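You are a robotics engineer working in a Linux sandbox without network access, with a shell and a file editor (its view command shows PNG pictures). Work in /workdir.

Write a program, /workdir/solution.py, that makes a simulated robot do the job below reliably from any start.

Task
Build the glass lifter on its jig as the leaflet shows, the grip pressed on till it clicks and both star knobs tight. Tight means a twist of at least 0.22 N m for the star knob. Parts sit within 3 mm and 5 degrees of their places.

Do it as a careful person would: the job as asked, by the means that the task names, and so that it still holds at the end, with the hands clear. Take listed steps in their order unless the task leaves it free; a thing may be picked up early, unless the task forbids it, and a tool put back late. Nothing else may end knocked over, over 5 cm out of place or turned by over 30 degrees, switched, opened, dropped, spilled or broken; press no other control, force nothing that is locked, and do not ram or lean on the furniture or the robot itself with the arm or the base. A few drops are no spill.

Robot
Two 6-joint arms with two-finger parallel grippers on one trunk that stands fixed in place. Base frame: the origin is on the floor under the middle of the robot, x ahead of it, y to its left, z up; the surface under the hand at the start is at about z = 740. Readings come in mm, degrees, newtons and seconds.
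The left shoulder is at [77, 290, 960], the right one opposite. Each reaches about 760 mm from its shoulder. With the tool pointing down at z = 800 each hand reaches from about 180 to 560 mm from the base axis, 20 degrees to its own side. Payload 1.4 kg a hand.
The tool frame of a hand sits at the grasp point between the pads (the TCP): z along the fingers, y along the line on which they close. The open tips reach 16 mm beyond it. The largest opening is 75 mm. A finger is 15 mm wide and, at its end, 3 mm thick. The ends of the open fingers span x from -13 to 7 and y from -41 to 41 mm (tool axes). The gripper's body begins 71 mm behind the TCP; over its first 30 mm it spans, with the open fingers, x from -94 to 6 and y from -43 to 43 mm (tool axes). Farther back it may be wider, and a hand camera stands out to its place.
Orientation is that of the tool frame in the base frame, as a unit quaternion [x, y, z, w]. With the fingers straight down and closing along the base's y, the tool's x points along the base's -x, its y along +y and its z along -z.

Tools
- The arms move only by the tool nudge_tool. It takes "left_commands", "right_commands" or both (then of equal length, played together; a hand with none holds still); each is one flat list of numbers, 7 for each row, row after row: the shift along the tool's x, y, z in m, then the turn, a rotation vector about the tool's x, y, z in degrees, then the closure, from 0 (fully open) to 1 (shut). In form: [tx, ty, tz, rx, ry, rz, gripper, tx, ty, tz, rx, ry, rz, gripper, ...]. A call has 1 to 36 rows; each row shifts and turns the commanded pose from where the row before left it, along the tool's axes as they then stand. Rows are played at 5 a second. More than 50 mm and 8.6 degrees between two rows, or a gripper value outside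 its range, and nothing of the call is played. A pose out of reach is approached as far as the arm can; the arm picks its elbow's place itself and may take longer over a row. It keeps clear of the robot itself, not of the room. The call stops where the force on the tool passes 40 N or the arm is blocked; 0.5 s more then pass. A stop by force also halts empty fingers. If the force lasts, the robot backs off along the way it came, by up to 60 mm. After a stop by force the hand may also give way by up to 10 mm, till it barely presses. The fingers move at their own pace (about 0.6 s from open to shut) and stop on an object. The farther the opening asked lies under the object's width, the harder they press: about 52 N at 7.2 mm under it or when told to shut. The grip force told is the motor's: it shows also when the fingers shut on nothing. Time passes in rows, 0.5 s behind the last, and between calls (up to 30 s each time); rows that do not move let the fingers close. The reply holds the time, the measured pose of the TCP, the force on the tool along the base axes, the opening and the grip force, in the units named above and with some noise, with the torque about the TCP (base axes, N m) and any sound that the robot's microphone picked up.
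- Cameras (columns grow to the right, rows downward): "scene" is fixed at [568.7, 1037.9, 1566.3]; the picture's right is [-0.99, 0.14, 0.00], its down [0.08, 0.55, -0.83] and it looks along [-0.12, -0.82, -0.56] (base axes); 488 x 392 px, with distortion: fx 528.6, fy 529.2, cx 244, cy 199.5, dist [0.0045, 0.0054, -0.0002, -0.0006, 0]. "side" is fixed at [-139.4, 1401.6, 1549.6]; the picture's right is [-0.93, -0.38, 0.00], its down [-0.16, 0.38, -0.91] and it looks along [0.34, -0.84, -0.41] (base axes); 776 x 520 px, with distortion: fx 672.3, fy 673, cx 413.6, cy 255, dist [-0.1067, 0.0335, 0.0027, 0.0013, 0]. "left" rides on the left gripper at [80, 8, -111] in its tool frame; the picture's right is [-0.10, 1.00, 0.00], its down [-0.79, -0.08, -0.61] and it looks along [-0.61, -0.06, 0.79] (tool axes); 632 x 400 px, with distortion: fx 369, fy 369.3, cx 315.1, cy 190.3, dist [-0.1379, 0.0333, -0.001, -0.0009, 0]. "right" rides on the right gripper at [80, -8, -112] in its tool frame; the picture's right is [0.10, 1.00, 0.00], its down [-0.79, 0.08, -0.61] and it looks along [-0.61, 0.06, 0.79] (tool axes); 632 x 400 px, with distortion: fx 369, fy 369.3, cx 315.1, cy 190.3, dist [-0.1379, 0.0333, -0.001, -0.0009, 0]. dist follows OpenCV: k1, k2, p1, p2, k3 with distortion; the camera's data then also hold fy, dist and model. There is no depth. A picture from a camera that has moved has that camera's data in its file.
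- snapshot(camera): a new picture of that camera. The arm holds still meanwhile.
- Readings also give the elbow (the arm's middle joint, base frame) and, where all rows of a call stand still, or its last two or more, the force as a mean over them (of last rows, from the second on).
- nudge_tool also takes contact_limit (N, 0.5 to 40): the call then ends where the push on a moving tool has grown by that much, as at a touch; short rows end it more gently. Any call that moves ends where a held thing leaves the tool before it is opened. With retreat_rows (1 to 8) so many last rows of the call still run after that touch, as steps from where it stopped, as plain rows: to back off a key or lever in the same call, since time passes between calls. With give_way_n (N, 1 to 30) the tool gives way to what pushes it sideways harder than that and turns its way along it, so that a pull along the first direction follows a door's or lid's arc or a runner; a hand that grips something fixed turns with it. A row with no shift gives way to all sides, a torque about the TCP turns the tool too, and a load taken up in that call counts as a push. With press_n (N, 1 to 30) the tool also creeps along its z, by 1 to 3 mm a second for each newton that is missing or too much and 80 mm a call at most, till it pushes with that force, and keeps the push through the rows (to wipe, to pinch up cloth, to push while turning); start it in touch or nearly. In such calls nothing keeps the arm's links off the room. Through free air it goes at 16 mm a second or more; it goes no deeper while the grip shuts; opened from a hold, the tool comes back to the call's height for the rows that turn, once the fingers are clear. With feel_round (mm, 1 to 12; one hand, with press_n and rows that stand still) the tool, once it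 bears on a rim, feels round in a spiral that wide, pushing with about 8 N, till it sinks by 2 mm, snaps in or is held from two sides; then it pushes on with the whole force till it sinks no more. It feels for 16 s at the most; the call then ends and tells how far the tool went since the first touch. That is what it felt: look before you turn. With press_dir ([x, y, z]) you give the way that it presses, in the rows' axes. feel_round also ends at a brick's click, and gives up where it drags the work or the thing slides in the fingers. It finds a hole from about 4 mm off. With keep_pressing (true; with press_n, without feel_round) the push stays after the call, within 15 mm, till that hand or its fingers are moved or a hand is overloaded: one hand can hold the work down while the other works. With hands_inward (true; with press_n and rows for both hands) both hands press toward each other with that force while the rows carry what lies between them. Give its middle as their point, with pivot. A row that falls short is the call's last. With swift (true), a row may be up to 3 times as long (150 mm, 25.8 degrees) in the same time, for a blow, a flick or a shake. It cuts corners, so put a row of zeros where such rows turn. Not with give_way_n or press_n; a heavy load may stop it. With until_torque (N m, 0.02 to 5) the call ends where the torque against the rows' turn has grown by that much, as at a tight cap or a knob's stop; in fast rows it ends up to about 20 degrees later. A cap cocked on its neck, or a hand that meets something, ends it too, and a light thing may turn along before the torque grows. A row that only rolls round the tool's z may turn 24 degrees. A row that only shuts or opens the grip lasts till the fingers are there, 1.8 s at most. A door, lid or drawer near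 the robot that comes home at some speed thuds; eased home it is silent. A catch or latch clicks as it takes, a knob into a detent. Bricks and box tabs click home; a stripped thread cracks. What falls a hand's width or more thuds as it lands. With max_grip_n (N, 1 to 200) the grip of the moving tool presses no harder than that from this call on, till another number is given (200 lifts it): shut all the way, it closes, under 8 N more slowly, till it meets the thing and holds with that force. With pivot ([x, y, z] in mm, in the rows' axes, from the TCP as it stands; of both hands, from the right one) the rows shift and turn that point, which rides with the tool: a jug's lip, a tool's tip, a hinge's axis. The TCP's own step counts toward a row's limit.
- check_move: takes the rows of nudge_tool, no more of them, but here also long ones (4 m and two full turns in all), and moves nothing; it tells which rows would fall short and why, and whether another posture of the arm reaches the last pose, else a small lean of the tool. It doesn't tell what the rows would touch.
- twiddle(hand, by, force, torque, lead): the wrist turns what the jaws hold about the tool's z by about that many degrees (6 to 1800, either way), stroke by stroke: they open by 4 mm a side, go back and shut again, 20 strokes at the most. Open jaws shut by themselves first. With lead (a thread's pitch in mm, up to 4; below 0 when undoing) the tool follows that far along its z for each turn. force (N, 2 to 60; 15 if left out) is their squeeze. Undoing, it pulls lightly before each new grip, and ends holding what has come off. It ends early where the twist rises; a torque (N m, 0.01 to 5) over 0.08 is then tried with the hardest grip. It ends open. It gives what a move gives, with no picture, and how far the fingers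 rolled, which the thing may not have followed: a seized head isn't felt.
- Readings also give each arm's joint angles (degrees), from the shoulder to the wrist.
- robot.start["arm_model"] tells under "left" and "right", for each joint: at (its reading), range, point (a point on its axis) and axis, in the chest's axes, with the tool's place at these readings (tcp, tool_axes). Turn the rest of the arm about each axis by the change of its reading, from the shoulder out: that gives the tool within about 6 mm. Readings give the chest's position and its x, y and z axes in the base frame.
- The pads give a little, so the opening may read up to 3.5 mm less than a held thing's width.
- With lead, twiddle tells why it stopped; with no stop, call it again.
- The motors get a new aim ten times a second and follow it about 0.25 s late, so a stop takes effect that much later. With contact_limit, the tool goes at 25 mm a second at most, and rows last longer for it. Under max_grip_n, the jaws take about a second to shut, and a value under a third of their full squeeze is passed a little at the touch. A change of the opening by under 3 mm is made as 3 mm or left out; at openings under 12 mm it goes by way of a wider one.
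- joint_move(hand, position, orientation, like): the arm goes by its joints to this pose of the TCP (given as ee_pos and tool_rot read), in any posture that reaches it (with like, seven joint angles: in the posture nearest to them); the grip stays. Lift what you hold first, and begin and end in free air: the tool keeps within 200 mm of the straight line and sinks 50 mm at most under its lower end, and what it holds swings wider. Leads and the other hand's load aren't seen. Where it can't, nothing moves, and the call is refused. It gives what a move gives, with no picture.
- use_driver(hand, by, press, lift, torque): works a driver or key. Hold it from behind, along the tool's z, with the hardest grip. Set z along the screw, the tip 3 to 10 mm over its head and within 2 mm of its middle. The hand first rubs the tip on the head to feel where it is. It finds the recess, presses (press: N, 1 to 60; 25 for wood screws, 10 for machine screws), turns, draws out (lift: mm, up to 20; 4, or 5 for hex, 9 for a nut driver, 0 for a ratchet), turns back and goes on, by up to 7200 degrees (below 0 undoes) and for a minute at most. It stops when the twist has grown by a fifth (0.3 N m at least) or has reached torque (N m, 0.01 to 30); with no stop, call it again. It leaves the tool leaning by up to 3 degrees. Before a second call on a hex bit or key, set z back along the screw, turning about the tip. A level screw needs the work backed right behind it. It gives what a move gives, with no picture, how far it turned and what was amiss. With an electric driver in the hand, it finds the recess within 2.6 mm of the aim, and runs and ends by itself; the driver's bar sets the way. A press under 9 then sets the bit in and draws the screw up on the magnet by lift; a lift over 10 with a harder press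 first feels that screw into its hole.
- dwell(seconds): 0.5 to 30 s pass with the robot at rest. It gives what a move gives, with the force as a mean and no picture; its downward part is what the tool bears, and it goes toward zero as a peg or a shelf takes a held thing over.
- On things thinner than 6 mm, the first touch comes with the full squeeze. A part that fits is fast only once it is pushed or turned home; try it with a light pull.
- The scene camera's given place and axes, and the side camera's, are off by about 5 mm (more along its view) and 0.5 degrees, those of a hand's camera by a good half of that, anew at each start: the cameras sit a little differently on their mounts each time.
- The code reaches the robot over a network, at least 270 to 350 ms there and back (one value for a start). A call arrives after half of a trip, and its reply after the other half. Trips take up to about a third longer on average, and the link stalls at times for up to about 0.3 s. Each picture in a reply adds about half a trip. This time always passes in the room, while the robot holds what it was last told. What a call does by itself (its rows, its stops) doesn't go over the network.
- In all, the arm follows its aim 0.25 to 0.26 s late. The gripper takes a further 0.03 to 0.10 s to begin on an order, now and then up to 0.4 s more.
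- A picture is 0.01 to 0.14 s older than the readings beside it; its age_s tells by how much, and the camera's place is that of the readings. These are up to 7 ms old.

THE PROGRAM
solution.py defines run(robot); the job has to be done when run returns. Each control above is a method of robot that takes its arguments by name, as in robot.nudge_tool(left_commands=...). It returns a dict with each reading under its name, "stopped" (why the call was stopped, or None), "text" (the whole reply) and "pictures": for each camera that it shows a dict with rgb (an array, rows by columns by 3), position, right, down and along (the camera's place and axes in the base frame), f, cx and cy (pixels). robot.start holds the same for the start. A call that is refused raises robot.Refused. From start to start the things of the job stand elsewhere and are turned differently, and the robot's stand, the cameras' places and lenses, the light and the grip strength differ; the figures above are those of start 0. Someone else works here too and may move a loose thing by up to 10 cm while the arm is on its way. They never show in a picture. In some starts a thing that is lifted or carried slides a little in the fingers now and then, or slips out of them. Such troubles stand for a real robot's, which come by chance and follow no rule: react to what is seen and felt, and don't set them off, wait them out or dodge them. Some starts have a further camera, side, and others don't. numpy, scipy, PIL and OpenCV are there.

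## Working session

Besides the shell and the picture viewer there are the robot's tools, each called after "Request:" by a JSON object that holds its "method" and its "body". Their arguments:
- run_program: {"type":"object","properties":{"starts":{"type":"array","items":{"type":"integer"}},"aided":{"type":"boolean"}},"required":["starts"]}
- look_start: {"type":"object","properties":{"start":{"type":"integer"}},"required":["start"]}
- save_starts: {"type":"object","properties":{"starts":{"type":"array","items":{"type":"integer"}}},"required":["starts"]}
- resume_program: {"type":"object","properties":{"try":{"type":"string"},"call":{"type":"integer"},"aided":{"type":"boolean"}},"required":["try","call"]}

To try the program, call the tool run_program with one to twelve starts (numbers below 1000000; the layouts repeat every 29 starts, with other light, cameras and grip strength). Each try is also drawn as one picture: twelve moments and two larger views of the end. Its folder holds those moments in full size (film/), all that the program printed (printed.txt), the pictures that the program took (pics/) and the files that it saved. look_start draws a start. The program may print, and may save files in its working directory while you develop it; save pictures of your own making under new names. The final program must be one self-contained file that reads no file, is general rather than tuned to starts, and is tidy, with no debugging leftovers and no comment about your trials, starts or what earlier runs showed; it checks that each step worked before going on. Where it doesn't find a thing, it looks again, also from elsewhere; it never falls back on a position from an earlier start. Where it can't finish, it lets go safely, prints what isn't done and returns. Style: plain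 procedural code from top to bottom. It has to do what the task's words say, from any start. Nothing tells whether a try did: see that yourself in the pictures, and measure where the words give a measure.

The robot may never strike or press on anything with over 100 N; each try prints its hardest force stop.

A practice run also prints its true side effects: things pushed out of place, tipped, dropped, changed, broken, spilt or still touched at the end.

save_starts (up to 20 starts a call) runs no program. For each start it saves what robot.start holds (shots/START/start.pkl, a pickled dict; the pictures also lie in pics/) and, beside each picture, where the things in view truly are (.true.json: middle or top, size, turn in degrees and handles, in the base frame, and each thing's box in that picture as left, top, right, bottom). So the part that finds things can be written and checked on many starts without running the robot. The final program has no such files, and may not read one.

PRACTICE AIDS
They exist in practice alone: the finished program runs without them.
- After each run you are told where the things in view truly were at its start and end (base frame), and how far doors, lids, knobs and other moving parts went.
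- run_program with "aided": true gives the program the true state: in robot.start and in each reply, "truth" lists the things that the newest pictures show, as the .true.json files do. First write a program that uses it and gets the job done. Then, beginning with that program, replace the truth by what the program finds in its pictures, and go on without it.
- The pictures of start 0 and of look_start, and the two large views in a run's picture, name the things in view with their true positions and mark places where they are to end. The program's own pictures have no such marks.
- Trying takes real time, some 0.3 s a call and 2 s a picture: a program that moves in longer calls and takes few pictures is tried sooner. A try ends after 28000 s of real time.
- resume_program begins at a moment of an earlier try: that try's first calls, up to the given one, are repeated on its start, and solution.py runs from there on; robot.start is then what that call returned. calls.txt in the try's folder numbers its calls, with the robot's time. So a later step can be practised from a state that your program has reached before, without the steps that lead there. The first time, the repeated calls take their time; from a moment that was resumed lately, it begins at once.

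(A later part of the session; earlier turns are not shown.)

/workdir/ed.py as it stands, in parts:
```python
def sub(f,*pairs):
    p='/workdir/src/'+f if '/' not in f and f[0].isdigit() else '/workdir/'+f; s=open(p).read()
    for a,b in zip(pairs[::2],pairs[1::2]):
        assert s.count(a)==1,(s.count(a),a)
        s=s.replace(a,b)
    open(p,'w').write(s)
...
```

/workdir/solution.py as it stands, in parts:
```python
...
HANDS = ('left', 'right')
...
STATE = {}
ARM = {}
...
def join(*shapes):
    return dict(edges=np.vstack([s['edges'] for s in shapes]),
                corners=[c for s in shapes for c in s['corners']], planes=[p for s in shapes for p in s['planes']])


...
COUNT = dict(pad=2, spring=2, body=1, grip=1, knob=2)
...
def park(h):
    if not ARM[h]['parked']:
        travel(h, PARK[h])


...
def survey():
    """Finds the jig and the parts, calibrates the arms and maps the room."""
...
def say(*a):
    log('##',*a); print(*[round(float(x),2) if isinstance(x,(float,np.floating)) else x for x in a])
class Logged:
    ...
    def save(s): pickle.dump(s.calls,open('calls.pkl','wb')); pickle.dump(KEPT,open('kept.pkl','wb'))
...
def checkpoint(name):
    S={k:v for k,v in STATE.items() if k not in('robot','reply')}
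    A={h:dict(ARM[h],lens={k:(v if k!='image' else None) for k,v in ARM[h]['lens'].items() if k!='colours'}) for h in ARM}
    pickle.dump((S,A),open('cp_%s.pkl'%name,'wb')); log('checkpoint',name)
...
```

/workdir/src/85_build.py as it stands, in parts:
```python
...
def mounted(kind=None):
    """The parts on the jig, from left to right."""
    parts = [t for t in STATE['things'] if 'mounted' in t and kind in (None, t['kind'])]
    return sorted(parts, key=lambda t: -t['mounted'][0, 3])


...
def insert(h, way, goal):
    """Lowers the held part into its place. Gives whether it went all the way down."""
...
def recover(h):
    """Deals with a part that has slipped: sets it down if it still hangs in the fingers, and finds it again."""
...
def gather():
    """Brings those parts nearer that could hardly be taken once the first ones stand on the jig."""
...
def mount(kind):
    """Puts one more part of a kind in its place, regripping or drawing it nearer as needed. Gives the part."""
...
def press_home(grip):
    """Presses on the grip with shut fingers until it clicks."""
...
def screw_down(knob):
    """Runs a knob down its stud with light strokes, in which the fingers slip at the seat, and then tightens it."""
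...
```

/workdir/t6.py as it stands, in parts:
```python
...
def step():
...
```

```bash
cd /workdir && cat src/85_build.py src/90_run.py m_c.py m_d.py dev.py build.py
```

```text
# ------------------------------------------------------------------ building

ENDS = dict(pad=(1, -1), spring=(1, -1), body=(0,), grip=(0,), knob=(1, -1))
# height: of the part's place above the jig; clear, entry: heights above that place, clear of what stands there and
# just before the close fit begins; press: the push that seats it, N; proud: how much higher a seated part may read;
# play: how far off its middle a seated part can be; feel: the steps, along and across, of a search for its place
FITTING = dict(pad=dict(height=0.0, clear=26, entry=7, press=4.0, proud=3.0, play=1.2, feel=(1.2, 1.5)),
               spring=dict(height=8.5, clear=54, entry=25, press=0.0, proud=5.0, play=1.5, feel=(1.5, 1.5)),
               body=dict(height=8.0, clear=56, entry=24, press=8.0, proud=6.0, play=1.2, feel=(3.2, 1.2)),
               grip=dict(height=48.0, clear=26, entry=8, press=4.0, proud=4.0, play=0.0, feel=(2.5, 1.2)),
               knob=dict(height=41.0, clear=28, entry=8, press=3.0, proud=3.0, play=0.7, feel=(1.3, 1.3)))
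FEELING = (0, 0), (0, 0), (1, 0), (-1, 0), (0, 1), (0, -1), (2, 0), (-2, 0)
GRIP_SEAT = 40.5
KNOB_SEAT = 33.0
LOBE = SYMMETRY['knob']


def mounted(kind=None):
    """The parts on the jig, from left to right."""
    parts = [t for t in STATE['things'] if 'mounted' in t and kind in (None, t['kind'])]
    return sorted(parts, key=lambda t: -t['mounted'][0, 3])


def loose(kind):
    return [t for t in STATE['things'] if 'mounted' not in t and t['kind'] == kind]


def set_mounted(thing, place):
    thing.update(mounted=place, pose=STATE['jig'] @ place)


def drawn_place(kind, end):
    """A part's place in the jig's frame as the leaflet draws it: the pads' tabs point outward."""
    return frame(rz(180 * (end < 0)), [end * SEAT, 0, FITTING[kind]['height']])


def place_of(kind, end):
    """A part's place in the jig's frame, going by where the parts under it truly stand."""
    place = drawn_place(kind, end)
    if kind != 'pad':
        left, right = (t['mounted'][:2, 3] for t in mounted('pad'))
        place[:3, :3] = rz(np.degrees(np.arctan2(*(left - right)[::-1])))
        place[:2, 3] = (left + right + end * (left - right)) / 2
    if kind == 'grip':
        place[2, 3] = mounted('body')[0]['mounted'][2, 3] + GRIP_SEAT
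    return place


def locate_work(h, p, hiding=()):
    """The jig's frame as this hand sees it from here; the parts on it count most, as they have some play.

    Past the body or the grip in the hand little but the long edges shows: then earlier looks tell the place along them.
    """
    arm = ARM[h]
    camera = camera_pose(p)
    expected = inv(camera) @ STATE['jig'] @ shift([arm['along'], 0, 0])
    blockers = [(inv(camera) @ thing['pose'], SHAPE[thing['kind']]) for thing in hiding]
    if arm['held']:
        blockers.append((inv(arm['mount']) @ arm['in hand'], SHAPE[arm['held']['kind']]))
    along = dict(body=0.3, grip=0.8).get(arm['held'] and arm['held']['kind'], 3)
    parts = [moved(t['mounted'], SHAPE[t['kind']]) for t in mounted()]
    whole = join(SHAPE['jig'], PINS, *parts)
    whole['edges'][:, WEIGHT] /= np.maximum(1, np.linalg.norm(apply(expected, whole['edges'][:, POINT]), axis=1) / 260) ** 2
    m = max((fit(p, expected, whole, [along, 3, 1.5, 0.5, 0.5, 0.7], expected @ shift([0, aside, 0]), reaches, None, blockers)
             for aside, reaches in ((0, (12, 6, 3, 2.5)), (0, (5, 3, 2.5)), (-4, (6, 3, 2.5)), (4, (6, 3, 2.5)))),
            key=lambda tried: tried['score'])
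    log(h, 'jig', untwist(inv(STATE['jig']) @ camera @ m['T']), m['score'], m['count'])  #D
    if m['score'] < 0.45 or m['count'] < 35:
        show('nojig', p, m)  #D
        return camera @ expected
    arm['along'] += 0.25 * np.clip((inv(expected) @ m['T'])[0, 3], -3, 3)
    if len(parts) > 1:
        close = fit(p, m['T'], join(*parts), [1, 1, 0.1, 0.05, 0.05, 0.2], None, (4, 2.5), None, blockers)
        log(h, 'work', untwist(inv(m['T']) @ close['T']), close['score'], close['count'])  #D
        m = close if close['score'] > 0.5 and close['count'] > 30 else m
    show('jig', p, m, STATE.get('last held') if arm['held'] else None)  #D
    return camera @ m['T']


def way_in(h, place):
    """The poses through which the held part goes into its place.

    A pad dips its inner side between two pins first. The grip has hardly any play between the shoulders: one end dips
    in first and slides up to its shoulder.
    """
    kind = ARM[h]['held']['kind']
    if kind == 'pad':
        return [place @ frame(ry(-5), [4.5, 0, 5.5]), place @ frame(ry(-5), [-1.5, 0, 5]), place @ shift([-0.7, 0, 0])]
    if kind != 'grip':
        return [place]
    ways = [[place @ frame(ry(6 * s), [-4 * s, 0, 11]), place @ frame(ry(6 * s), [3 * s, 0, 11]),
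             place @ shift([3 * s, 0, 4]), place @ shift([0.5 * s, 0, 0])] for s in (1, -1)]
    tools = [[STATE['jig'] @ way[0] @ frame(rz(a)) @ inv(ARM[h]['in hand']) for a in (0, 180)] for way in ways]
    return ways[int(np.argmin([min(strain(h, [T]) + (180 - lean_of(T)) / 40 for T in pair) for pair in tools]))]


def bring(h, place):
    """Brings the held part to just above a place on the jig. Gives the tool's pose for that place."""
    arm = ARM[h]
    clear, entry = (FITTING[arm['held']['kind']][key] for key in ('clear', 'entry'))
    place = place @ best_turn(h, STATE['jig'] @ place)
    goal = STATE['jig'] @ place @ inv(arm['in hand'])
    travel(h, raised(goal, clear))
    for look in range(5):
        p = snapshot(h)
        check_hold(h, p)
        goal = locate_work(h, p) @ place @ inv(arm['in hand'])
        point = arm['in hand'][:3, 3]
        error = error_of(h, raised(goal, entry), point)
        log(h, 'bring', look, error)  #D
        if look == 0:
            go_straight(h, raised(goal, clear), 4)
            go_straight(h, raised(goal, entry + 2), 5)
        elif np.abs(error / [0.9, 0.9, 3.5, 2, 2, 2]).max() < 0.4 + 0.3 * look:
            break
        else:
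            settle(h, raised(goal, entry), point, (0.5, 2.5, 1.2, 0.4 if arm['held']['kind'] == 'body' else 1.0), 6)
    return goal


def insert(h, way, goal):
    """Lowers the held part into its place. Gives whether it went all the way down."""
    arm = ARM[h]
    fitting = FITTING[arm['held']['kind']]
    to_tool = inv(STATE['jig'] @ way[0]) @ goal
    arm['press'] = 0.5
    for place in way:
        goal = STATE['jig'] @ place @ to_tool
        go_straight(h, goal, 2.0)
        log(h, 'insert', error_of(h, goal, arm['in hand'][:3, 3]), STATE['reply'][h + '_force'])  #D
    if fitting['press']:
        bear(h, fitting['press'])
    log(h, 'pressed', error_of(h, goal, arm['in hand'][:3, 3]), STATE['reply'][h + '_force'])  #D
    return error_of(h, goal, arm['in hand'][:3, 3])[2] > -fitting['proud']


def overlook(h):
    """A picture of the whole jig, taken across it."""
    options = [(backed_off(STATE['jig'] @ pointing([0, 0, 30], turn - 90, pitch), 125), abs(turn) / 20 + pitch / 30)
               for turn in (0, 15, -15, 30, -30) for pitch in (0, 10, 20, 30)]
    travel(h, min(options, key=lambda option: pose_cost(h, option[0], option[0], 0, ()) + option[1])[0], 0.0)
    return snapshot(h)


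def inspect(h, p, thing, place):
    """Looks whether a part sits in its place, and notes where it is. Near its place, a part lies low and level only if
    it has gone in."""
    kind = thing['kind']
    fitting, work = FITTING[kind], locate_work(h, p, [thing])
    if kind == 'spring':
        place = frame(place[:3, :3], [*place[:2, 3], PAD_THICK])
    expected = work @ nearest_turn(kind, place, inv(work) @ thing['pose'])
    level = (0.5, 0.3) if kind == 'spring' else (3, 2)
    m = match_part(p, kind, expected, level, 5, TURNS['knob'] if kind == 'knob' else (), None, neighbours(p, thing))
    show('placed', p, m)  #D
    off = untwist(inv(nearest_turn(kind, work @ place, m['pose'])) @ m['pose'])
    log(kind, 'placed', off.round(1), m['score'], m['count'])  #D
    if m['score'] < (0.42 if kind == 'spring' else 0.5):
        return False
    thing['pose'] = m['pose']
    if np.hypot(*off[:2]) > 4.5 or off[2] > fitting['proud'] or np.hypot(*off[3:5]) > (6 if kind == 'knob' else 3.5) \
            or (kind != 'knob' and abs(off[5]) > 4):
        return False
    seen = inv(work) @ m['pose']
    aside = np.clip(seen[:2, 3] - place[:2, 3], -fitting['play'], fitting['play'])
    turn = nearest_turn(kind, place, seen) if kind in ('spring', 'grip') else seen
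    set_mounted(thing, frame(rz(yaw_of(turn)), [*place[:2, 3] + aside, (seen if kind in ('body', 'knob') else place)[2, 3]]))
    if kind == 'body':
        middle = nearest_turn(kind, thing['mounted'], np.eye(4)) @ shift([0, 0, -thing['mounted'][2, 3]])
        for pad, spring, end in zip(mounted('pad'), mounted('spring'), ENDS['pad']):
            set_mounted(pad, middle @ drawn_place('pad', end))
            set_mounted(spring, raised(pad['mounted'], PAD_THICK))
    return True


def put(h, place):
    """Fits the held part into its place and checks it. Gives whether it sits there."""
    arm = ARM[h]
    thing = arm['held']
    fitting, way = FITTING[thing['kind']], way_in(h, place)
    for step in FEELING:
        shifted = [shift([*np.multiply(step, fitting['feel']), 0]) @ T for T in way]
        goal = bring(h, shifted[0])
        if insert(h, shifted, goal):
            release(h)
            return inspect(h, overlook(h) if thing['kind'] in ('body', 'grip') else snapshot(h), thing, place)
        arm['press'] = 0.0
        go_straight(h, raised(goal, fitting['clear']), 5)
    lay_aside(h)
    return False


def lay_aside(h):
    """Sets the held part down on a free place on the table, as level as the hand can hold it."""
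    arm = ARM[h]
    thing = arm['held']
    now = thing['pose'] = tool_pose(h) @ arm['in hand']
    level = rotm(unit(np.cross(now[:3, 2], UP)) * lean_of(now))
    points = np.vstack([load_points(thing['kind']), apply(inv(arm['in hand']), hand_points(h, arm['width'])) - UP])
    options = []
    for spot, turn, share in itertools.product(free_spots(thing, now) + [now[:2, 3]], (0, 45, -45, 90, -90), (1, 0.6, 0)):
        R = rz(turn) @ rotm(share * rotvec(level)) @ now[:3, :3]
        place = frame(R, [*spot, TABLE - (points @ R[2]).min()])
        T = place @ inv(arm['in hand'])
        cost = min(pose_cost(h, raised(T, 3), raised(T, 55), arm['width'] + GAP, [thing]), 30 + strain(h, [T]))
        options.append((cost + lean_of(place) / 4 + 10 * (clearance(apply(raised(place, 3), points), [thing]) < 1), place))
    set_down(h, min(options, key=lambda option: option[0])[1])


def recover(h):
    """Deals with a part that has slipped: sets it down if it still hangs in the fingers, and finds it again."""
    arm = ARM[h]
    thing, trail = arm['held'], arm['trail']
    say('slipped', thing['kind'], arm['width'], trail[-1], tool_pose(h)[:3, 3])  #D
    checkpoint('slip%d' % len(STATE['robot'].calls))  #D
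    show('slip', snapshot(h))  #D
    while arm['held']:
        likely = np.linspace(trail[-1], tool_pose(h)[:3, 3], 8)
        arm.update({'hold width': arm['width'], 'press': 0.0, 'hold score': None})
        try:
            if arm['width'] < 2.5:
                let_go(h, 0.0, raised(tool_pose(h), 40))
                search(thing, likely)
                say('found', thing['pose'][:3, 3], lean_of(thing['pose']))  #D
            else:
                go_straight(h, raised(tool_pose(h), 25), 5)
                p = snapshot(h)
                m = fit_held(h, p)
                show('awry', p, m)  #D
                say('awry', untwist(arm['mount'] @ m['T'] @ inv(arm['first in hand'])), m['score'])  #D
                arm['in hand'] = arm['mount'] @ m['T'] if m['score'] > 0.5 else arm['in hand']
                lay_aside(h)
        except Slipped:
            continue


def distance_out(thing):
    return min(np.linalg.norm(thing['pose'][:2, 3] - shoulder(h)[:2]) for h in HANDS)


def carry(h, thing, grasp, stop, place=None):
    """Takes a part to a stop on the table, or else to its place on the jig. Gives whether it is mounted."""
    try:
        if take(h, thing, grasp):
            if stop is None:
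                return put(h, place)
            set_down(h, stop @ best_turn(h, stop))
    except Slipped:
        recover(h)
    return False


def gather():
    """Brings those parts nearer that could hardly be taken once the first ones stand on the jig."""
    for thing in sorted(STATE['things'], key=distance_out):
        kind = thing['kind']
        goal = STATE['jig'] @ drawn_place(kind, ENDS[kind][0] * np.sign(thing['pose'][1, 3] - STATE['jig'][1, 3]))
        earlier = [dict(kind=other, pose=STATE['jig'] @ drawn_place(other, end))
                   for other in list(ENDS)[:list(ENDS).index(kind)] for end in ENDS[other]]
        for _ in range(4):
            STATE['things'] += earlier
            later = min(hold_costs(h, thing, thing['pose'], True).min() for h in HANDS)
            del STATE['things'][len(STATE['things']) - len(earlier):]
            if later < 3.5 or distance_out(thing) < 480 or not earlier:
                break
            stops = [frame(goal[:3, :3] if kind == 'body' else rz(yaw_of(thing['pose']) + turn), [*spot, TABLE])
                     for spot in free_spots(thing, goal) for turn in ((0, 45, -45) if kind == 'grip' else (0,))]
            cost, h, grasp, stop = min([(*best_move(thing, stop, False), stop) for stop in stops]
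                                       + [(np.inf, None, None, None)], key=lambda plan: plan[0])
            log('gather', kind, distance_out(thing), later, cost, h)  #D
            if cost > 5.5 and plan_rake(thing)[0] < 2:
                rake(thing)
            elif cost == np.inf:
                break
            else:
                carry(h, thing, grasp, stop)


def mount(kind):
    """Puts one more part of a kind in its place, regripping or drawing it nearer as needed. Gives the part."""
    for _ in range(12):
        taken = [np.sign(round(t['mounted'][0, 3] / SEAT)) for t in mounted(kind)]
        pairs = zip(sorted(loose(kind), key=lambda t: -t['pose'][1, 3]), [e for e in ENDS[kind] if e not in taken])
        thing, end = min(pairs, key=lambda pair: distance_out(pair[0]))
        place = place_of(kind, end)
        cost, h, grasp, stop = plan_move(thing, STATE['jig'] @ place)
        log('plan', kind, end, cost, h, h and 180 - lean_of(grasp), stop is not None)  #D
        if h is None:
            rake(thing)
        elif carry(h, thing, grasp, stop, place):
            return thing
    raise Failed('a %s does not go into its place' % kind)


def press_home(grip):
    """Presses on the grip with shut fingers until it clicks."""
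    for along in (0, 22, -22):
        poses = [grip['mounted'] @ pointing([along, 0, GRIP_TOP + 7 * abs(np.sin(np.radians(pitch)))], turn, pitch)
                 @ shift([1, 0, -16]) for pitch in PITCHES for turn in range(0, 360, 45)]
        options = [(h, T, STATE['jig'] @ T) for h in HANDS for T in poses]
        h, place, goal = min(options, key=lambda o: pose_cost(o[0], raised(o[2], 3), raised(o[2], 30), 6, [grip])
                             + ((172 - lean_of(o[1])) / 15) ** 2)
        travel(h, raised(goal, 25), 6.0)
        goal = locate_work(h, snapshot(h)) @ place
        go_straight(h, raised(goal, 6), 4)
        settle(h, raised(goal, 6), [0, 0, 16], (1.5, 3, 4, 4), 4)
        STATE['heard'], ARM[h]['press'] = '', 0.5
        go_straight(h, goal, 2.5)
        for force in (6, 14, 22, 28, 33, 38, 42):
            stopped = bear(h, force, 2)['stopped']
            log(h, 'press', force, error_of(h, goal, [0, 0, 16]), STATE['reply'][h + '_force'], STATE['heard'])  #D
            clicked = 'snap' in STATE['heard'] or 'click' in STATE['heard']
            if clicked or stopped or np.hypot(*error_of(h, goal, [0, 0, 16])[:2]) > 8:
                break
        bear(h, 0.0, 4)
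        go_straight(h, raised(goal, 40), 6)
        if clicked:
            return
    raise Failed('the grip does not click')


def plan_strokes(knob):
    """Plans how to turn a knob: hand, pitch, the hand's turn at the start of a stroke, and the stroke."""
    best, turns = (-np.inf,), np.arange(540, -180, -6)
    for h, pitch in itertools.product(HANDS, PITCHES[:6]):
        poses = [shift(knob['pose'][:3, 3] - 3 * UP) @ grasp_pose('knob', turn, pitch, 0) for turn in turns[:60]]
        easy = [pose_cost(h, T, backed_off(T, 15), 54, [knob]) < 3.6 for T in poses] * 2
        for first in range(60):
            room = 6 * (np.argmin(easy[first:first + 40] + [False]) - 1)
            stroke = LOBE * (np.floor((room - 12) / LOBE - 0.5) + 0.5)
            if stroke > 0:
                best = max(best, (stroke + 0.2 * room - 1.5 * pitch, h, pitch, turns[first] - (room - stroke) / 2, stroke))
    if len(best) == 1:
        raise Failed('a knob cannot be turned from any side')
    return best[1:]


def swing(h, centre, pitch, first, last, sink=0.0):
    """Turns the hand about a knob's axis, from one turn to another."""
    n = 2 + int(abs(last - first) / 5)
    path = [joints_for(h, shift(centre - s * UP) @ grasp_pose('knob', turn, pitch, 0), 8)
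            for turn, s in zip(np.linspace(first, last, n), np.linspace(0, sink, n))]
    if any(q is None for q in path):
        raise Failed('a knob is out of reach')
    return follow(h, path[1:], 31)


def tighten(h):
    """Twists the knob in the fingers with a set torque. Gives whether it stands against that."""
    arm = ARM[h]
    set_fingers(h, 0.0, 6, max_grip_n=200)
    start, torque = yaw_of(tool_pose(h)), 0.5
    for _ in range(14):
        before = yaw_of(tool_pose(h))
        reply = play(h, [neutral(h, arm['q']) + give(h, arm['q'], np.zeros(3), [0, 0, -torque])] * 4)
        step, felt = wrap(before - yaw_of(tool_pose(h))), reply[h + '_ft_torque'][2]
        log(h, 'tighten', torque, step, felt, arm['width'])  #D
        tight = felt > 0.6 and step < 2.5
        if tight or wrap(start - yaw_of(tool_pose(h))) > 35:
            break
        torque = min(torque + 0.15, 1.25)
    bear(h, 0.0, 2)
    return tight


def screw_down(knob):
    """Runs a knob down its stud with light strokes, in which the fingers slip at the seat, and then tightens it."""
    h, pitch, first, stroke = plan_strokes(knob)
    log('strokes', h, pitch, first, stroke)  #D
    arm, grasp, wide = ARM[h], grasp_pose('knob', first, pitch, 0), GRASP['knob']['width'] + 12
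    travel(h, raised(shift(knob['pose'][:3, 3]) @ grasp, 30), wide)
    due, tight = None, False
    for count in range(int(10 * 360 / stroke)):
        p = snapshot(h)
        work = locate_work(h, p)
        m = match_part(p, 'knob', work @ knob['mounted'], (1.5, 1), 4, TURNS['knob'], None, neighbours(p, knob))
        show('knob', p, m)  #D
        seen = inv(work) @ m['pose']
        if m['score'] > 0.55:
            set_mounted(knob, frame(rz(yaw_of(seen)), seen[:3, 3]))
        centre = apply(work, knob['mounted'][:3, 3])
        lag = 0.0 if due is None else wrap(yaw_of(knob['mounted']) - due, LOBE)
        log(h, 'knob', count, seen[:3, 3], lag, m['score'])  #D
        due = yaw_of(knob['mounted']) - stroke
        if count == 0:
            go_straight(h, shift(centre) @ grasp, 5)
        settle(h, shift(centre) @ grasp, [0, 0, 10], (1.5, 1.5, 3, 4), 4)
        if abs(lag) > 8 and knob['mounted'][2, 3] < KNOB_SEAT + 2.5:
            tight, due = tighten(h), None
        else:
            set_fingers(h, 0.0, 6, max_grip_n=12)
            arm['press'] = 1.5
            reply = swing(h, centre, pitch, first, first - stroke, 1.25 * stroke / 360)
            log(h, 'stroke', arm['width'], reply[h + '_ft_torque'][2], reply[h + '_force'], error_of(h, shift(centre) @ grasp_pose('knob', first - stroke, pitch, 0), [0, 0, 10]))  #D
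            arm['press'] = 0.0
        play(h, [neutral(h, arm['q'])] * 3, [wide] * 3)
        if tight:
            let_go(h, wide, raised(tool_pose(h), 58))
            return
        swing(h, centre, pitch, first - wrap(first - yaw_of(tool_pose(h)) - 180 - 90) - 90, first)
    let_go(h, wide, raised(tool_pose(h), 58))
    raise Failed('a knob does not come tight')


def begin(robot):
    """Sets up the state from the first readings."""
    STATE.clear()
    STATE.update(robot=robot, sightings=[], things=[], heard='')
    for h in HANDS:
        raw = robot.start['pictures'][h]
        tool = frame(Rotation.from_quat(robot.start[h + '_tool_rot']).as_matrix(), robot.start[h + '_ee_pos'])
        axes = Rotation.from_matrix(np.array([raw['right'], raw['down'], raw['along']]).T).as_matrix()
        mount = inv(tool) @ frame(axes, raw['position'])
        ARM[h] = {'errors': ARM_MEAN, 'mount': mount, 'stated mount': mount, 'asked': OPEN, 'weight': 0.0,
                  'drag': np.array([BIAS - FRICTION, BIAS + FRICTION]), 'breakaway': np.array([BREAKAWAY] * 2),
                  'press': 0.0, 'along': 0.0, 'held': None, 'parked': False}
    note(robot.start)
    for h in HANDS:
        anchor(h)


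def run(robot):
    robot=Logged(robot); begin(robot)
    try:
        survey(); checkpoint('survey'); robot.save()
        gather(); checkpoint('gather')
        for kind,count in COUNT.items():
            for k in range(count):
                thing=mount(kind); checkpoint('%s%d'%(kind,k))
                if kind=='grip': press_home(thing); checkpoint('clicked')
                if kind=='knob': screw_down(thing); checkpoint('tight%d'%k)
                robot.save()
        for h in HANDS: park(h)
        say('done',STATE['reply']['time'])
    except Exception: say(traceback.format_exc()[-700:])
    robot.save()
def run(robot):
    robot=Logged(robot); begin(robot)
    try:
        survey(); checkpoint('survey'); robot.save()
        gather(); checkpoint('gather')
        for kind,count in COUNT.items():
            for k in range(count):
                thing=mount(kind); checkpoint('%s%d'%(kind,k))
                if kind=='grip': press_home(thing); checkpoint('clicked')
                robot.save()
        say('done',STATE['reply']['time'])
    except Exception: say(traceback.format_exc()[-400:])
    robot.save()
import pickle,time,traceback,copy
np.set_printoptions(precision=2,suppress=True,linewidth=200)
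LOGF=[]
def log(*a):
    s='%3d %6.1f '%(len(getattr(STATE.get('robot'),'calls',[])),STATE['reply']['time'] if 'reply' in STATE else 0)+' '.join(str(round(float(x),2)) if isinstance(x,(float,np.floating)) else str(x) for x in a)
    if not LOGF: LOGF.append(open('log.txt','w'))
    LOGF[0].write(s+'\n'); LOGF[0].flush()
def say(*a):
    log('##',*a); print(*[round(float(x),2) if isinstance(x,(float,np.floating)) else x for x in a])
class Logged:
    def __init__(s,robot): s._r=robot; s.start=robot.start; s.Refused=robot.Refused; s.calls=[]; s.t0=time.time()
    def __getattr__(s,n):
        f=getattr(s._r,n)
        def call(**k):
            r=f(**k); s.calls.append((n,k,{a:b for a,b in dict(r).items() if a!='pictures'},{h:ARM[h].get('aim') for h in ARM}))
            extra=[l for l in r['text'].split('\n') if not l.startswith(('left','right','time','chest','picture','taken'))]
            if extra and n!='snapshot': log('   reply',n,extra)
            return r
        return call
    def save(s): pickle.dump(s.calls,open('calls.pkl','wb')); pickle.dump(KEPT,open('kept.pkl','wb'))
def draw(p,fits,scale=1.5):
    im=cv2.resize(np.clip(p['image'],0,255).astype(np.uint8)[...,::-1],None,fx=scale,fy=scale,interpolation=cv2.INTER_CUBIC)
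    for m in fits:
        if m and m.get('count'):
            for a,g in zip(project(p,apply(m['T'],m['edges'][:,:3])),m['good']): cv2.circle(im,tuple(np.round(((a+.5)*scale-.5)*16).astype(int).tolist()),12,(0,255,0) if g else (255,0,255),-1,cv2.LINE_AA,4)
    return im
def show(name,p,*fits):
    cv2.imwrite('v%03d_%s.jpg'%(len(getattr(STATE.get('robot'),'calls',[])),name),cv2.rotate(draw(p,fits),cv2.ROTATE_180),[1,92])
def slim(p): return dict(p,image=np.clip(p['image']*.8,0,255).round().astype(np.uint8))
def fat(p): return dict(p,image=p['image'].astype(np.float32)/.8)
def checkpoint(name):
    S={k:v for k,v in STATE.items() if k not in('robot','reply')}
    A={h:dict(ARM[h],lens={k:(v if k!='image' else None) for k,v in ARM[h]['lens'].items() if k!='colours'}) for h in ARM}
    pickle.dump((S,A),open('cp_%s.pkl'%name,'wb')); log('checkpoint',name)
def restore(robot,path):
    S,A=pickle.load(open(path,'rb')); STATE.clear(); STATE.update(S,robot=robot); ARM.update(A); STATE['reply']=dict(time=0)
def torques(h):
    r=STATE['reply']; P,A,T=chain(h,ARM[h]['q'])
    return np.cross(A,T[:3,3]-P)@np.array(r[h+'_force'])/1000+A@np.array(r[h+'_ft_torque'])
KEPT=[]
_show=show
def show(name,p,*fits):
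    _show(name,p,*fits)
    KEPT.append(dict(name=name,call=len(getattr(STATE.get('robot'),'calls',[])),p=slim({k:v for k,v in p.items() if k!='colours'}),T=[m and m['T'] for m in fits],arm=copy.deepcopy({k:v for k,v in ARM[p['hand']].items() if k!='lens'}),things=copy.deepcopy(STATE.get('things')),jig=STATE.get('jig')))
import sys,glob,re
main=sys.argv[1] if len(sys.argv)>1 else None
src=''.join(open(f).read() for f in sorted(glob.glob('/workdir/src/*.py')))
if main=='final':
    src=''.join(l for l in src.splitlines(True) if not l.rstrip().endswith('#D')).rstrip()+'\n'
else:
    src+='\n'+open('/workdir/dev.py').read()
    if main: src+='\n'+open(main).read()
open('/workdir/solution.py','w').write(src); compile(src,'solution.py','exec')
```

```bash
cd /workdir && cat > /tmp/e1.py <<'EOF'
import sys; sys.path.insert(0,'/workdir')
from ed import *
sub('src/85_build.py','''    except Slipped:
        recover(h)
    return False
''','''    except Slipped:
        recover(h)
    except Failed as reason:
        say('carry failed:', reason)  #D
        if not ARM[h]['held']:
            raise
        recover(h)
    return False
''')
open('src/90_run.py','a').write('''def build():
    """Follows the leaflet step by step."""
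    survey()
    checkpoint('survey')  #D
    gather()
    checkpoint('gather')  #D
    for kind, count in COUNT.items():
        for number in range(count):
            thing = mount(kind)
            checkpoint('%s%d' % (kind, number))  #D
            if kind == 'grip':
                press_home(thing)
                checkpoint('clicked')  #D
                if not STATE.get('screw', True): return  #D
            if kind == 'knob':
                screw_down(thing)
                checkpoint('tight%d' % number)  #D
    for knob in mounted('knob'):
        if knob is not thing:
            screw_down(knob)


def clear_hands():
    """Sets down whatever is still held and takes both hands away from the work."""
    for h in HANDS:
        try:
            if ARM[h]['held']:
                recover(h)
            park(h)
        except (Failed, STATE['robot'].Refused) as reason:
            print('The %s hand stays where it is: %s.' % (h, reason))


def run(robot):
    begin(robot)
    try:
        build()
        print('The glass lifter is built: the grip has clicked and both knobs are tight.')
    except (Failed, robot.Refused) as reason:
        left_over = ', '.join(t['kind'] for t in STATE['things'] if 'mounted' not in t)
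        print('Not finished: %s. Not mounted: %s.' % (reason, left_over or 'none of the parts found'))
    if 'room' in STATE:
        clear_hands()
''')
open('m_c.py','w').write('''_run=run
def run(robot):
    robot=Logged(robot)
    try: _run(robot); say('time',STATE['reply']['time'])
    except Exception: say(traceback.format_exc()[-700:])
    robot.save()
''')
open('m_d.py','w').write('''_begin=begin
def begin(robot): _begin(robot); STATE['screw']=False
'''+open('m_c.py').read())
EOF
tail -c 200 src/90_run.py | cat -A | tail -5; python /tmp/e1.py && python build.py m_d.py && echo built && tail -30 solution.py
```

```text
    note(robot.start)$
    for h in HANDS:$
        anchor(h)$
$
$
built
        if m and m.get('count'):
            for a,g in zip(project(p,apply(m['T'],m['edges'][:,:3])),m['good']): cv2.circle(im,tuple(np.round(((a+.5)*scale-.5)*16).astype(int).tolist()),12,(0,255,0) if g else (255,0,255),-1,cv2.LINE_AA,4)
    return im
def show(name,p,*fits):
    cv2.imwrite('v%03d_%s.jpg'%(len(getattr(STATE.get('robot'),'calls',[])),name),cv2.rotate(draw(p,fits),cv2.ROTATE_180),[1,92])
def slim(p): return dict(p,image=np.clip(p['image']*.8,0,255).round().astype(np.uint8))
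def fat(p): return dict(p,image=p['image'].astype(np.float32)/.8)
def checkpoint(name):
    S={k:v for k,v in STATE.items() if k not in('robot','reply')}
    A={h:dict(ARM[h],lens={k:(v if k!='image' else None) for k,v in ARM[h]['lens'].items() if k!='colours'}) for h in ARM}
    pickle.dump((S,A),open('cp_%s.pkl'%name,'wb')); log('checkpoint',name)
def restore(robot,path):
    S,A=pickle.load(open(path,'rb')); STATE.clear(); STATE.update(S,robot=robot); ARM.update(A); STATE['reply']=dict(time=0)
def torques(h):
    r=STATE['reply']; P,A,T=chain(h,ARM[h]['q'])
    return np.cross(A,T[:3,3]-P)@np.array(r[h+'_force'])/1000+A@np.array(r[h+'_ft_torque'])
KEPT=[]
_show=show
def show(name,p,*fits):
    _show(name,p,*fits)
    KEPT.append(dict(name=name,call=len(getattr(STATE.get('robot'),'calls',[])),p=slim({k:v for k,v in p.items() if k!='colours'}),T=[m and m['T'] for m in fits],arm=copy.deepcopy({k:v for k,v in ARM[p['hand']].items() if k!='lens'}),things=copy.deepcopy(STATE.get('things')),jig=STATE.get('jig')))

_begin=begin
def begin(robot): _begin(robot); STATE['screw']=False
_run=run
def run(robot):
    robot=Logged(robot)
    try: _run(robot); say('time',STATE['reply']['time'])
    except Exception: say(traceback.format_exc()[-700:])
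    robot.save()
```

```bash
cd /workdir && python build.py m_c.py && echo built && ls -d runs/022* 2>/dev/null | head -20; ls; for d in $(ls -d */022_* 022_* 2>/dev/null); do echo $d; tail -2 $d/printed.txt | cut -c1-150; done
```

```text
built
runs/022_start29
runs/022_start31
runs/022_start32
runs/022_start33
runs/022_start34
runs/022_start35
runs/022_start36
runs/022_start37
runs/022_start39
runs/022_start40
runs/022_start42
runs/022_start43
build.py
crop.py
crops.py
data.py
dev.py
ed.py
kin.py
kin0.py
lg.sh
lib.py
lib0.py
lib2.py
m_a.py
m_b.py
m_c.py
m_d.py
m_survey.py
models.py
mont.py
mv.py
parts.py
pics
plot.py
runs
shape.py
shots
solution.py
src
src_022
start0
t1.py
t10.py
t11.py
t12.py
t13.py
t14.py
t15.py
t16.py
t17.py
t18.py
t19.py
t2.py
t20.py
t21.py
t22.py
t23.py
t24.py
t25.py
t26.py
t27.py
t28.py
t3.py
t30.py
t31.py
t32.py
t33.py
t34.py
t35.py
t4.py
t5.py
t6.py
t7.py
t8.py
t9.py
tmp
truth.py
vis.py
runs/022_start29
<run_path>.Failed: a body cannot be found

runs/022_start31
<run_path>.Failed: a spring cannot be found

runs/022_start32
done 661.1
runs/022_start33
<run_path>.Failed: a grip does not go into its place

runs/022_start34
done 699.5
runs/022_start35
found [ 314.09 -190.62  739.44] 0.14
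done 823.4
runs/022_start36
<run_path>.Failed: a pose is out of reach

runs/022_start37
done 625.8
runs/022_start39
done 808.5
runs/022_start40
found [ 452.58 -329.6   739.74] 0.25
done 654.9
runs/022_start42
done 595.1
runs/022_start43
done 660.5
```

Request:
{"method": "run_program", "body": {"starts": [29,31,33,36,38,41,44,45,46,47,48,59]}}

```text
start 29: the program ran to its end; ended at 1576 s after 578 calls; force stops 0; side effects: none; picture: runs/023_start29/film.png
truly, at the start (base frame, mm): suction pad middle [486.0, 279.0, 763.0], turned 152.0 degrees; coil spring middle [663.0, -29.0, 747.0], turned 39.0 degrees; suction pad middle [426.0, -283.0, 763.0], turned -28.0 degrees; coil spring middle [581.0, -114.0, 747.0], turned 134.0 degrees; lifter body middle [362.0, -1.0, 766.0], turned -95.0 degrees; handle grip middle [637.0, -402.0, 747.0], turned 67.0 degrees; star knob middle [606.0, 180.0, 749.0], turned -167.0 degrees; star knob middle [481.0, -453.0, 749.0], turned 27.0 degrees
truly, at the end (base frame, mm): suction pad middle [505.0, 97.0, 775.0], turned 88.0 degrees; coil spring middle [504.0, 89.0, 766.0], turned 83.0 degrees; suction pad middle [506.0, -156.0, 775.0], turned -92.0 degrees; coil spring middle [506.0, -151.0, 766.0], turned 132.0 degrees; lifter body middle [505.0, -30.0, 785.0], turned -89.0 degrees; handle grip middle [505.0, -30.0, 805.0], turned 91.0 degrees; star knob middle [504.0, 90.0, 794.0], turned 147.0 degrees; star knob middle [506.0, -150.0, 794.0], turned -58.0 degrees
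slipped knob 0.0 [ 476.58 -460.24  763.91] [ 476.   -460.04  793.06]
found [ 477.01 -460.95  740.61] 0.1
The glass lifter is built: the grip has clicked and both knobs are tight.
time 1575.6

start 31: the program ran to its end; ended at 1459 s after 514 calls; force stops 0; side effects: none; picture: runs/023_start31/film.png
truly, at the start (base frame, mm): suction pad middle [283.0, 141.0, 763.0], turned -110.0 degrees; coil spring middle [508.0, -67.0, 747.0], turned 102.0 degrees; suction pad middle [269.0, -454.0, 763.0], turned -91.0 degrees; coil spring middle [504.0, -427.0, 747.0], turned -16.0 degrees; lifter body middle [252.0, -152.0, 766.0], turned -85.0 degrees; handle grip middle [429.0, -647.0, 747.0], turned 2.0 degrees; star knob middle [443.0, 148.0, 749.0], turned 62.0 degrees; star knob middle [513.0, -262.0, 749.0], turned 72.0 degrees
truly, at the end (base frame, mm): suction pad middle [404.0, -54.0, 775.0], turned 88.0 degrees; coil spring middle [403.0, -61.0, 766.0], turned 69.0 degrees; suction pad middle [406.0, -307.0, 775.0], turned -92.0 degrees; coil spring middle [406.0, -301.0, 766.0], turned -46.0 degrees; lifter body middle [405.0, -181.0, 785.0], turned -89.0 degrees; handle grip middle [405.0, -181.0, 805.0], turned 91.0 degrees; star knob middle [404.0, -61.0, 794.0], turned 64.0 degrees; star knob middle [406.0, -301.0, 794.0], turned 29.0 degrees
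slipped body 0.0 [ 252.98 -155.32  812.75] [ 319.47 -161.54  859.13]
found [ 289.48 -147.28  740.75] 0.46
slipped grip 28.1 [ 403.12 -190.39  844.6 ] [ 403.12 -190.39  844.6 ]
awry [-1.06  0.17  7.14 -0.09 -0.09 -0.16] 0.99
The glass lifter is built: the grip has clicked and both knobs are tight.
time 1459.0

start 33: the program ran to its end; ended at 1986 s after 822 calls; force stops 0; side effects: none; picture: runs/023_start33/film.png
truly, at the start (base frame, mm): suction pad middle [323.0, 336.0, 763.0], turned -139.0 degrees; coil spring middle [597.0, 110.0, 747.0], turned -178.0 degrees; suction pad middle [324.0, -245.0, 763.0], turned -84.0 degrees; coil spring middle [550.0, -147.0, 747.0], turned 5.0 degrees; lifter body middle [301.0, 1.0, 766.0], turned -84.0 degrees; handle grip middle [435.0, -439.0, 747.0], turned 6.0 degrees; star knob middle [514.0, 320.0, 749.0], turned -49.0 degrees; star knob middle [518.0, -318.0, 749.0], turned -130.0 degrees
truly, at the end (base frame, mm): suction pad middle [454.0, 97.0, 775.0], turned 87.0 degrees; coil spring middle [452.0, 91.0, 766.0], turned -165.0 degrees; suction pad middle [455.0, -156.0, 775.0], turned -91.0 degrees; coil spring middle [454.0, -150.0, 766.0], turned 12.0 degrees; lifter body middle [454.0, -30.0, 785.0], turned -89.0 degrees; handle grip middle [454.0, -30.0, 805.0], turned 90.0 degrees; star knob middle [453.0, 90.0, 794.0], turned -84.0 degrees; star knob middle [455.0, -150.0, 794.0], turned 153.0 degrees
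slipped knob 39.6 [ 449.79 -137.88  848.76] [ 449.79 -137.88  848.76]
awry [ 0.48  0.46 10.62  2.31 -2.15  4.49] 0.87
The glass lifter is built: the grip has clicked and both knobs are tight.
time 1985.8

start 36: the program ran to its end; ended at 2089 s after 887 calls; force stops 0; side effects: none; picture: runs/023_start36/film.png
truly, at the start (base frame, mm): suction pad middle [437.0, 325.0, 763.0], turned 6.0 degrees; coil spring middle [665.0, 51.0, 747.0], turned 130.0 degrees; suction pad middle [529.0, -378.0, 763.0], turned 130.0 degrees; coil spring middle [427.0, -219.0, 747.0], turned 101.0 degrees; lifter body middle [401.0, -17.0, 766.0], turned -89.0 degrees; handle grip middle [654.0, -378.0, 747.0], turned -89.0 degrees; star knob middle [568.0, 313.0, 749.0], turned 83.0 degrees; star knob middle [362.0, -307.0, 749.0], turned -65.0 degrees
truly, at the end (base frame, mm): suction pad middle [555.0, 46.0, 775.0], turned 90.0 degrees; coil spring middle [554.0, 39.0, 766.0], turned 85.0 degrees; suction pad middle [556.0, -207.0, 775.0], turned -90.0 degrees; coil spring middle [555.0, -202.0, 766.0], turned 87.0 degrees; lifter body middle [556.0, -81.0, 785.0], turned -90.0 degrees; handle grip middle [405.0, -114.0, 747.0], turned 135.0 degrees; star knob middle [568.0, 313.0, 749.0], turned 83.0 degrees; star knob middle [362.0, -307.0, 749.0], turned -65.0 degrees
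slipped pad 0.0 [425.27 333.54 792.43] [449.57 310.64 824.3 ]
found [438.06 319.65 738.09] 0.44
slipped grip 0.0 [ 532.34 -336.86  789.6 ] [ 515.13 -318.72  818.84]
found [ 510.58 -347.02  738.67] 0.15
slipped grip 0.0 [ 512.63 -321.96  791.04] [ 502.92 -311.67  820.81]
found [ 478.75 -321.23  739.24] 0.29
slipped grip 27.9 [559.37 -83.26 859.29] [559.37 -83.26 859.29]
awry [-1.97  0.37 13.2  -0.3   4.7  -0.58] 0.88
slipped grip 28.2 [560.25 -95.87 858.27] [560.25 -95.87 858.27]
awry [-4.84  0.47  5.16 -0.47 -0.94 -0.45] 0.98
slipped grip 0.0 [ 422.5  -122.69  766.59] [ 424.47 -121.86  795.54]
found [ 413.22 -107.95  742.52] 0.59
slipped grip 0.4 [ 425.02 -123.99  768.74] [ 428.61 -123.03  801.39]
found [ 408.98 -117.4   740.19] 0.41
slipped grip 28.3 [559.63 -90.23 842.04] [559.63 -90.23 842.04]
awry [-3.11  0.28  5.57 -1.43 -0.82 -1.09] 0.94
slipped grip 28.2 [561.81 -93.56 840.36] [561.81 -93.56 840.36]
awry [-3.87  0.33  5.88 -0.83 -2.94 -0.66] 0.96
slipped grip 28.2 [556.75 -94.81 858.26] [556.75 -94.81 858.26]
awry [-3.02  0.13  5.35 -1.34 -4.11 -0.64] 0.96
slipped grip 28.2 [554.95 -92.16 851.57] [554.95 -92.16 851.57]
awry [-4.4   0.36  5.48 -0.4  -1.51 -1.65] 0.98
found [ 409.99 -107.33  741.66] 0.19
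Not finished: a grip does not go into its place. Not mounted: grip, knob, knob.
time 2089.1

start 38: the program ran to its end; ended at 1346 s after 471 calls; force stops 0; side effects: none; picture: runs/023_start38/film.png
truly, at the start (base frame, mm): suction pad middle [558.0, 255.0, 763.0], turned -26.0 degrees; coil spring middle [389.0, 149.0, 747.0], turned 81.0 degrees; suction pad middle [264.0, -448.0, 763.0], turned -58.0 degrees; coil spring middle [413.0, -381.0, 747.0], turned -139.0 degrees; lifter body middle [270.0, -148.0, 766.0], turned -91.0 degrees; handle grip middle [473.0, -313.0, 747.0], turned -100.0 degrees; star knob middle [338.0, 234.0, 749.0], turned -109.0 degrees; star knob middle [505.0, -439.0, 749.0], turned -92.0 degrees; leaflet middle [611.0, -129.0, 873.0], turned -91.0 degrees
truly, at the end (base frame, mm): suction pad middle [403.0, 48.0, 775.0], turned 88.0 degrees; coil spring middle [402.0, 42.0, 766.0], turned 81.0 degrees; suction pad middle [406.0, -206.0, 775.0], turned -92.0 degrees; lifter body middle [404.0, -79.0, 785.0], turned -89.0 degrees; handle grip middle [404.0, -79.0, 805.0], turned -90.0 degrees; star knob middle [403.0, 41.0, 794.0], turned -148.0 degrees; star knob middle [406.0, -199.0, 794.0], turned -162.0 degrees
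The glass lifter is built: the grip has clicked and both knobs are tight.
time 1346.1

start 41: the program ran to its end; ended at 1495 s after 543 calls; force stops 0; side effects: none; picture: runs/023_start41/film.png
truly, at the start (base frame, mm): suction pad middle [341.0, 263.0, 763.0], turned -172.0 degrees; coil spring middle [429.0, 193.0, 747.0], turned -74.0 degrees; suction pad middle [295.0, -366.0, 763.0], turned 178.0 degrees; coil spring middle [402.0, -357.0, 747.0], turned 7.0 degrees; lifter body middle [296.0, 8.0, 766.0], turned 111.0 degrees; handle grip middle [540.0, -461.0, 747.0], turned 9.0 degrees; star knob middle [571.0, 358.0, 749.0], turned 138.0 degrees; star knob middle [616.0, -235.0, 749.0], turned -6.0 degrees; leaflet middle [697.0, 23.0, 873.0], turned -91.0 degrees
truly, at the end (base frame, mm): suction pad middle [454.0, 48.0, 776.0], turned 90.0 degrees; coil spring middle [453.0, 41.0, 766.0], turned -60.0 degrees; suction pad middle [455.0, -205.0, 776.0], turned -91.0 degrees; coil spring middle [454.0, -198.0, 766.0], turned 6.0 degrees; lifter body middle [455.0, -78.0, 785.0], turned 90.0 degrees; handle grip middle [455.0, -78.0, 805.0], turned 90.0 degrees; star knob middle [454.0, 41.0, 794.0], turned -101.0 degrees; star knob middle [455.0, -198.0, 794.0], turned -28.0 degrees
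The glass lifter is built: the grip has clicked and both knobs are tight.
time 1494.4

start 44: the program ran to its end; ended at 1388 s after 511 calls; force stops 0; side effects: none; picture: runs/023_start44/film.png
truly, at the start (base frame, mm): suction pad middle [372.0, 185.0, 763.0], turned 174.0 degrees; coil spring middle [568.0, -50.0, 747.0], turned 178.0 degrees; suction pad middle [335.0, -498.0, 763.0], turned -102.0 degrees; coil spring middle [584.0, -314.0, 747.0], turned -116.0 degrees; lifter body middle [312.0, -85.0, 766.0], turned -85.0 degrees; handle grip middle [459.0, -402.0, 747.0], turned 96.0 degrees; star knob middle [564.0, 245.0, 749.0], turned -93.0 degrees; star knob middle [371.0, -389.0, 749.0], turned 86.0 degrees; leaflet middle [752.0, -108.0, 873.0], turned -100.0 degrees
truly, at the end (base frame, mm): suction pad middle [453.0, -3.0, 775.0], turned 86.0 degrees; coil spring middle [451.0, -9.0, 766.0], turned -125.0 degrees; suction pad middle [456.0, -256.0, 775.0], turned -92.0 degrees; coil spring middle [454.0, -250.0, 766.0], turned -116.0 degrees; lifter body middle [454.0, -129.0, 785.0], turned -89.0 degrees; handle grip middle [454.0, -129.0, 805.0], turned 91.0 degrees; star knob middle [453.0, -9.0, 794.0], turned -164.0 degrees; star knob middle [456.0, -250.0, 794.0], turned 21.0 degrees
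The glass lifter is built: the grip has clicked and both knobs are tight.
time 1387.7

start 45: the program ran to its end; ended at 785 s after 304 calls; force stops 0; side effects: none; picture: runs/023_start45/film.png
truly, at the start (base frame, mm): suction pad middle [417.0, 344.0, 763.0], turned 179.0 degrees; coil spring middle [495.0, 192.0, 747.0], turned 9.0 degrees; suction pad middle [429.0, -367.0, 763.0], turned 90.0 degrees; coil spring middle [352.0, -458.0, 747.0], turned 18.0 degrees; lifter body middle [350.0, -121.0, 766.0], turned -92.0 degrees; handle grip middle [771.0, -379.0, 747.0], turned 27.0 degrees; star knob middle [648.0, 263.0, 749.0], turned 79.0 degrees; star knob middle [676.0, -485.0, 749.0], turned -123.0 degrees
truly, at the end (base frame, mm): suction pad middle [435.0, 269.0, 770.0], turned -178.0 degrees; coil spring middle [475.0, 229.0, 747.0], turned 28.0 degrees; suction pad middle [505.0, -206.0, 775.0], turned -90.0 degrees; coil spring middle [352.0, -458.0, 747.0], turned 18.0 degrees; lifter body middle [350.0, -121.0, 766.0], turned -92.0 degrees; handle grip middle [771.0, -379.0, 747.0], turned 27.0 degrees; star knob middle [648.0, 263.0, 749.0], turned 79.0 degrees; star knob middle [676.0, -485.0, 749.0], turned -123.0 degrees
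carry failed: a pad cannot be found
Not finished: a pad cannot be found. Not mounted: pad, spring, spring, body, grip, knob, knob.
time 785.0

start 46: the program ran to its end; ended at 1473 s after 513 calls; force stops 0; side effects: none; picture: runs/023_start46/film.png
truly, at the start (base frame, mm): suction pad middle [380.0, 363.0, 763.0], turned 79.0 degrees; coil spring middle [618.0, 278.0, 747.0], turned -170.0 degrees; suction pad middle [462.0, -421.0, 763.0], turned 40.0 degrees; coil spring middle [441.0, -218.0, 747.0], turned -41.0 degrees; lifter body middle [354.0, 30.0, 766.0], turned -82.0 degrees; handle grip middle [654.0, -359.0, 747.0], turned -76.0 degrees; star knob middle [691.0, 310.0, 749.0], turned -149.0 degrees; star knob middle [536.0, -245.0, 749.0], turned -44.0 degrees; leaflet middle [750.0, -20.0, 873.0], turned -89.0 degrees
truly, at the end (base frame, mm): suction pad middle [505.0, 146.0, 775.0], turned 89.0 degrees; coil spring middle [504.0, 140.0, 766.0], turned 165.0 degrees; suction pad middle [506.0, -107.0, 775.0], turned -92.0 degrees; coil spring middle [506.0, -102.0, 766.0], turned -119.0 degrees; lifter body middle [506.0, 19.0, 785.0], turned -90.0 degrees; handle grip middle [506.0, 19.0, 805.0], turned 90.0 degrees; star knob middle [505.0, 140.0, 794.0], turned -122.0 degrees; star knob middle [506.0, -101.0, 794.0], turned -68.0 degrees
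The glass lifter is built: the grip has clicked and both knobs are tight.
time 1472.5

start 47: the program ran to its end; ended at 306 s after 103 calls; force stops 0; side effects: none; picture: runs/023_start47/film.png
truly, at the start (base frame, mm): suction pad middle [407.0, 160.0, 763.0], turned -129.0 degrees; coil spring middle [623.0, 201.0, 747.0], turned 59.0 degrees; suction pad middle [379.0, -426.0, 763.0], turned -137.0 degrees; coil spring middle [609.0, -183.0, 747.0], turned 169.0 degrees; lifter body middle [364.0, -146.0, 766.0], turned -96.0 degrees; handle grip middle [703.0, -460.0, 747.0], turned 57.0 degrees; star knob middle [479.0, 328.0, 749.0], turned 145.0 degrees; star knob middle [543.0, -498.0, 749.0], turned 18.0 degrees
truly, at the end (base frame, mm): suction pad middle [407.0, 160.0, 763.0], turned -129.0 degrees; coil spring middle [623.0, 201.0, 747.0], turned 59.0 degrees; suction pad middle [506.0, -257.0, 775.0], turned -90.0 degrees; coil spring middle [609.0, -183.0, 747.0], turned 169.0 degrees; lifter body middle [364.0, -146.0, 766.0], turned -96.0 degrees; handle grip middle [571.0, -410.0, 747.0], turned 58.0 degrees; star knob middle [479.0, 328.0, 749.0], turned 145.0 degrees; star knob middle [543.0, -498.0, 749.0], turned 18.0 degrees
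Not finished: a pad does not go into its place. Not mounted: pad, spring, spring, body, grip, knob, knob.
time 305.4

start 48: the program ran to its end; ended at 1680 s after 638 calls; force stops 0; side effects: none; picture: runs/023_start48/film.png
truly, at the start (base frame, mm): suction pad middle [454.0, 238.0, 763.0], turned 11.0 degrees; coil spring middle [556.0, 159.0, 747.0], turned -68.0 degrees; suction pad middle [500.0, -378.0, 763.0], turned -92.0 degrees; coil spring middle [359.0, -399.0, 747.0], turned -9.0 degrees; lifter body middle [387.0, -62.0, 766.0], turned -88.0 degrees; handle grip middle [448.0, -509.0, 747.0], turned -61.0 degrees; star knob middle [601.0, 291.0, 749.0], turned 163.0 degrees; star knob middle [657.0, -129.0, 749.0], turned 16.0 degrees
truly, at the end (base frame, mm): suction pad middle [553.0, 47.0, 776.0], turned 86.0 degrees; coil spring middle [554.0, 40.0, 766.0], turned -73.0 degrees; suction pad middle [554.0, -205.0, 775.0], turned -90.0 degrees; coil spring middle [553.0, -198.0, 766.0], turned -100.0 degrees; lifter body middle [553.0, -79.0, 785.0], turned 90.0 degrees; handle grip middle [553.0, -79.0, 805.0], turned -90.0 degrees; star knob middle [553.0, 41.0, 794.0], turned 107.0 degrees; star knob middle [554.0, -199.0, 794.0], turned -173.0 degrees
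The glass lifter is built: the grip has clicked and both knobs are tight.
time 1680.0

start 59: the program ran to its end; ended at 1461 s after 538 calls; force stops 0; side effects: none; picture: runs/023_start59/film.png
truly, at the start (base frame, mm): suction pad middle [370.0, 319.0, 763.0], turned 58.0 degrees; coil spring middle [212.0, 263.0, 747.0], turned -41.0 degrees; suction pad middle [288.0, -269.0, 763.0], turned 2.0 degrees; coil spring middle [272.0, -393.0, 747.0], turned 162.0 degrees; lifter body middle [263.0, 14.0, 766.0], turned -99.0 degrees; handle grip middle [516.0, -210.0, 747.0], turned 118.0 degrees; star knob middle [531.0, 152.0, 749.0], turned -173.0 degrees; star knob middle [370.0, -429.0, 749.0], turned 107.0 degrees; leaflet middle [690.0, 65.0, 873.0], turned -94.0 degrees
truly, at the end (base frame, mm): suction pad middle [406.0, 96.0, 775.0], turned 91.0 degrees; coil spring middle [405.0, 90.0, 766.0], turned -70.0 degrees; suction pad middle [407.0, -157.0, 775.0], turned -93.0 degrees; coil spring middle [406.0, -152.0, 766.0], turned 166.0 degrees; lifter body middle [407.0, -31.0, 785.0], turned -90.0 degrees; handle grip middle [407.0, -31.0, 805.0], turned 90.0 degrees; star knob middle [433.0, 194.0, 749.0], turned -133.0 degrees; star knob middle [407.0, -151.0, 794.0], turned 87.0 degrees
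Not finished: a knob does not go into its place. Not mounted: knob.
time 1460.7
```

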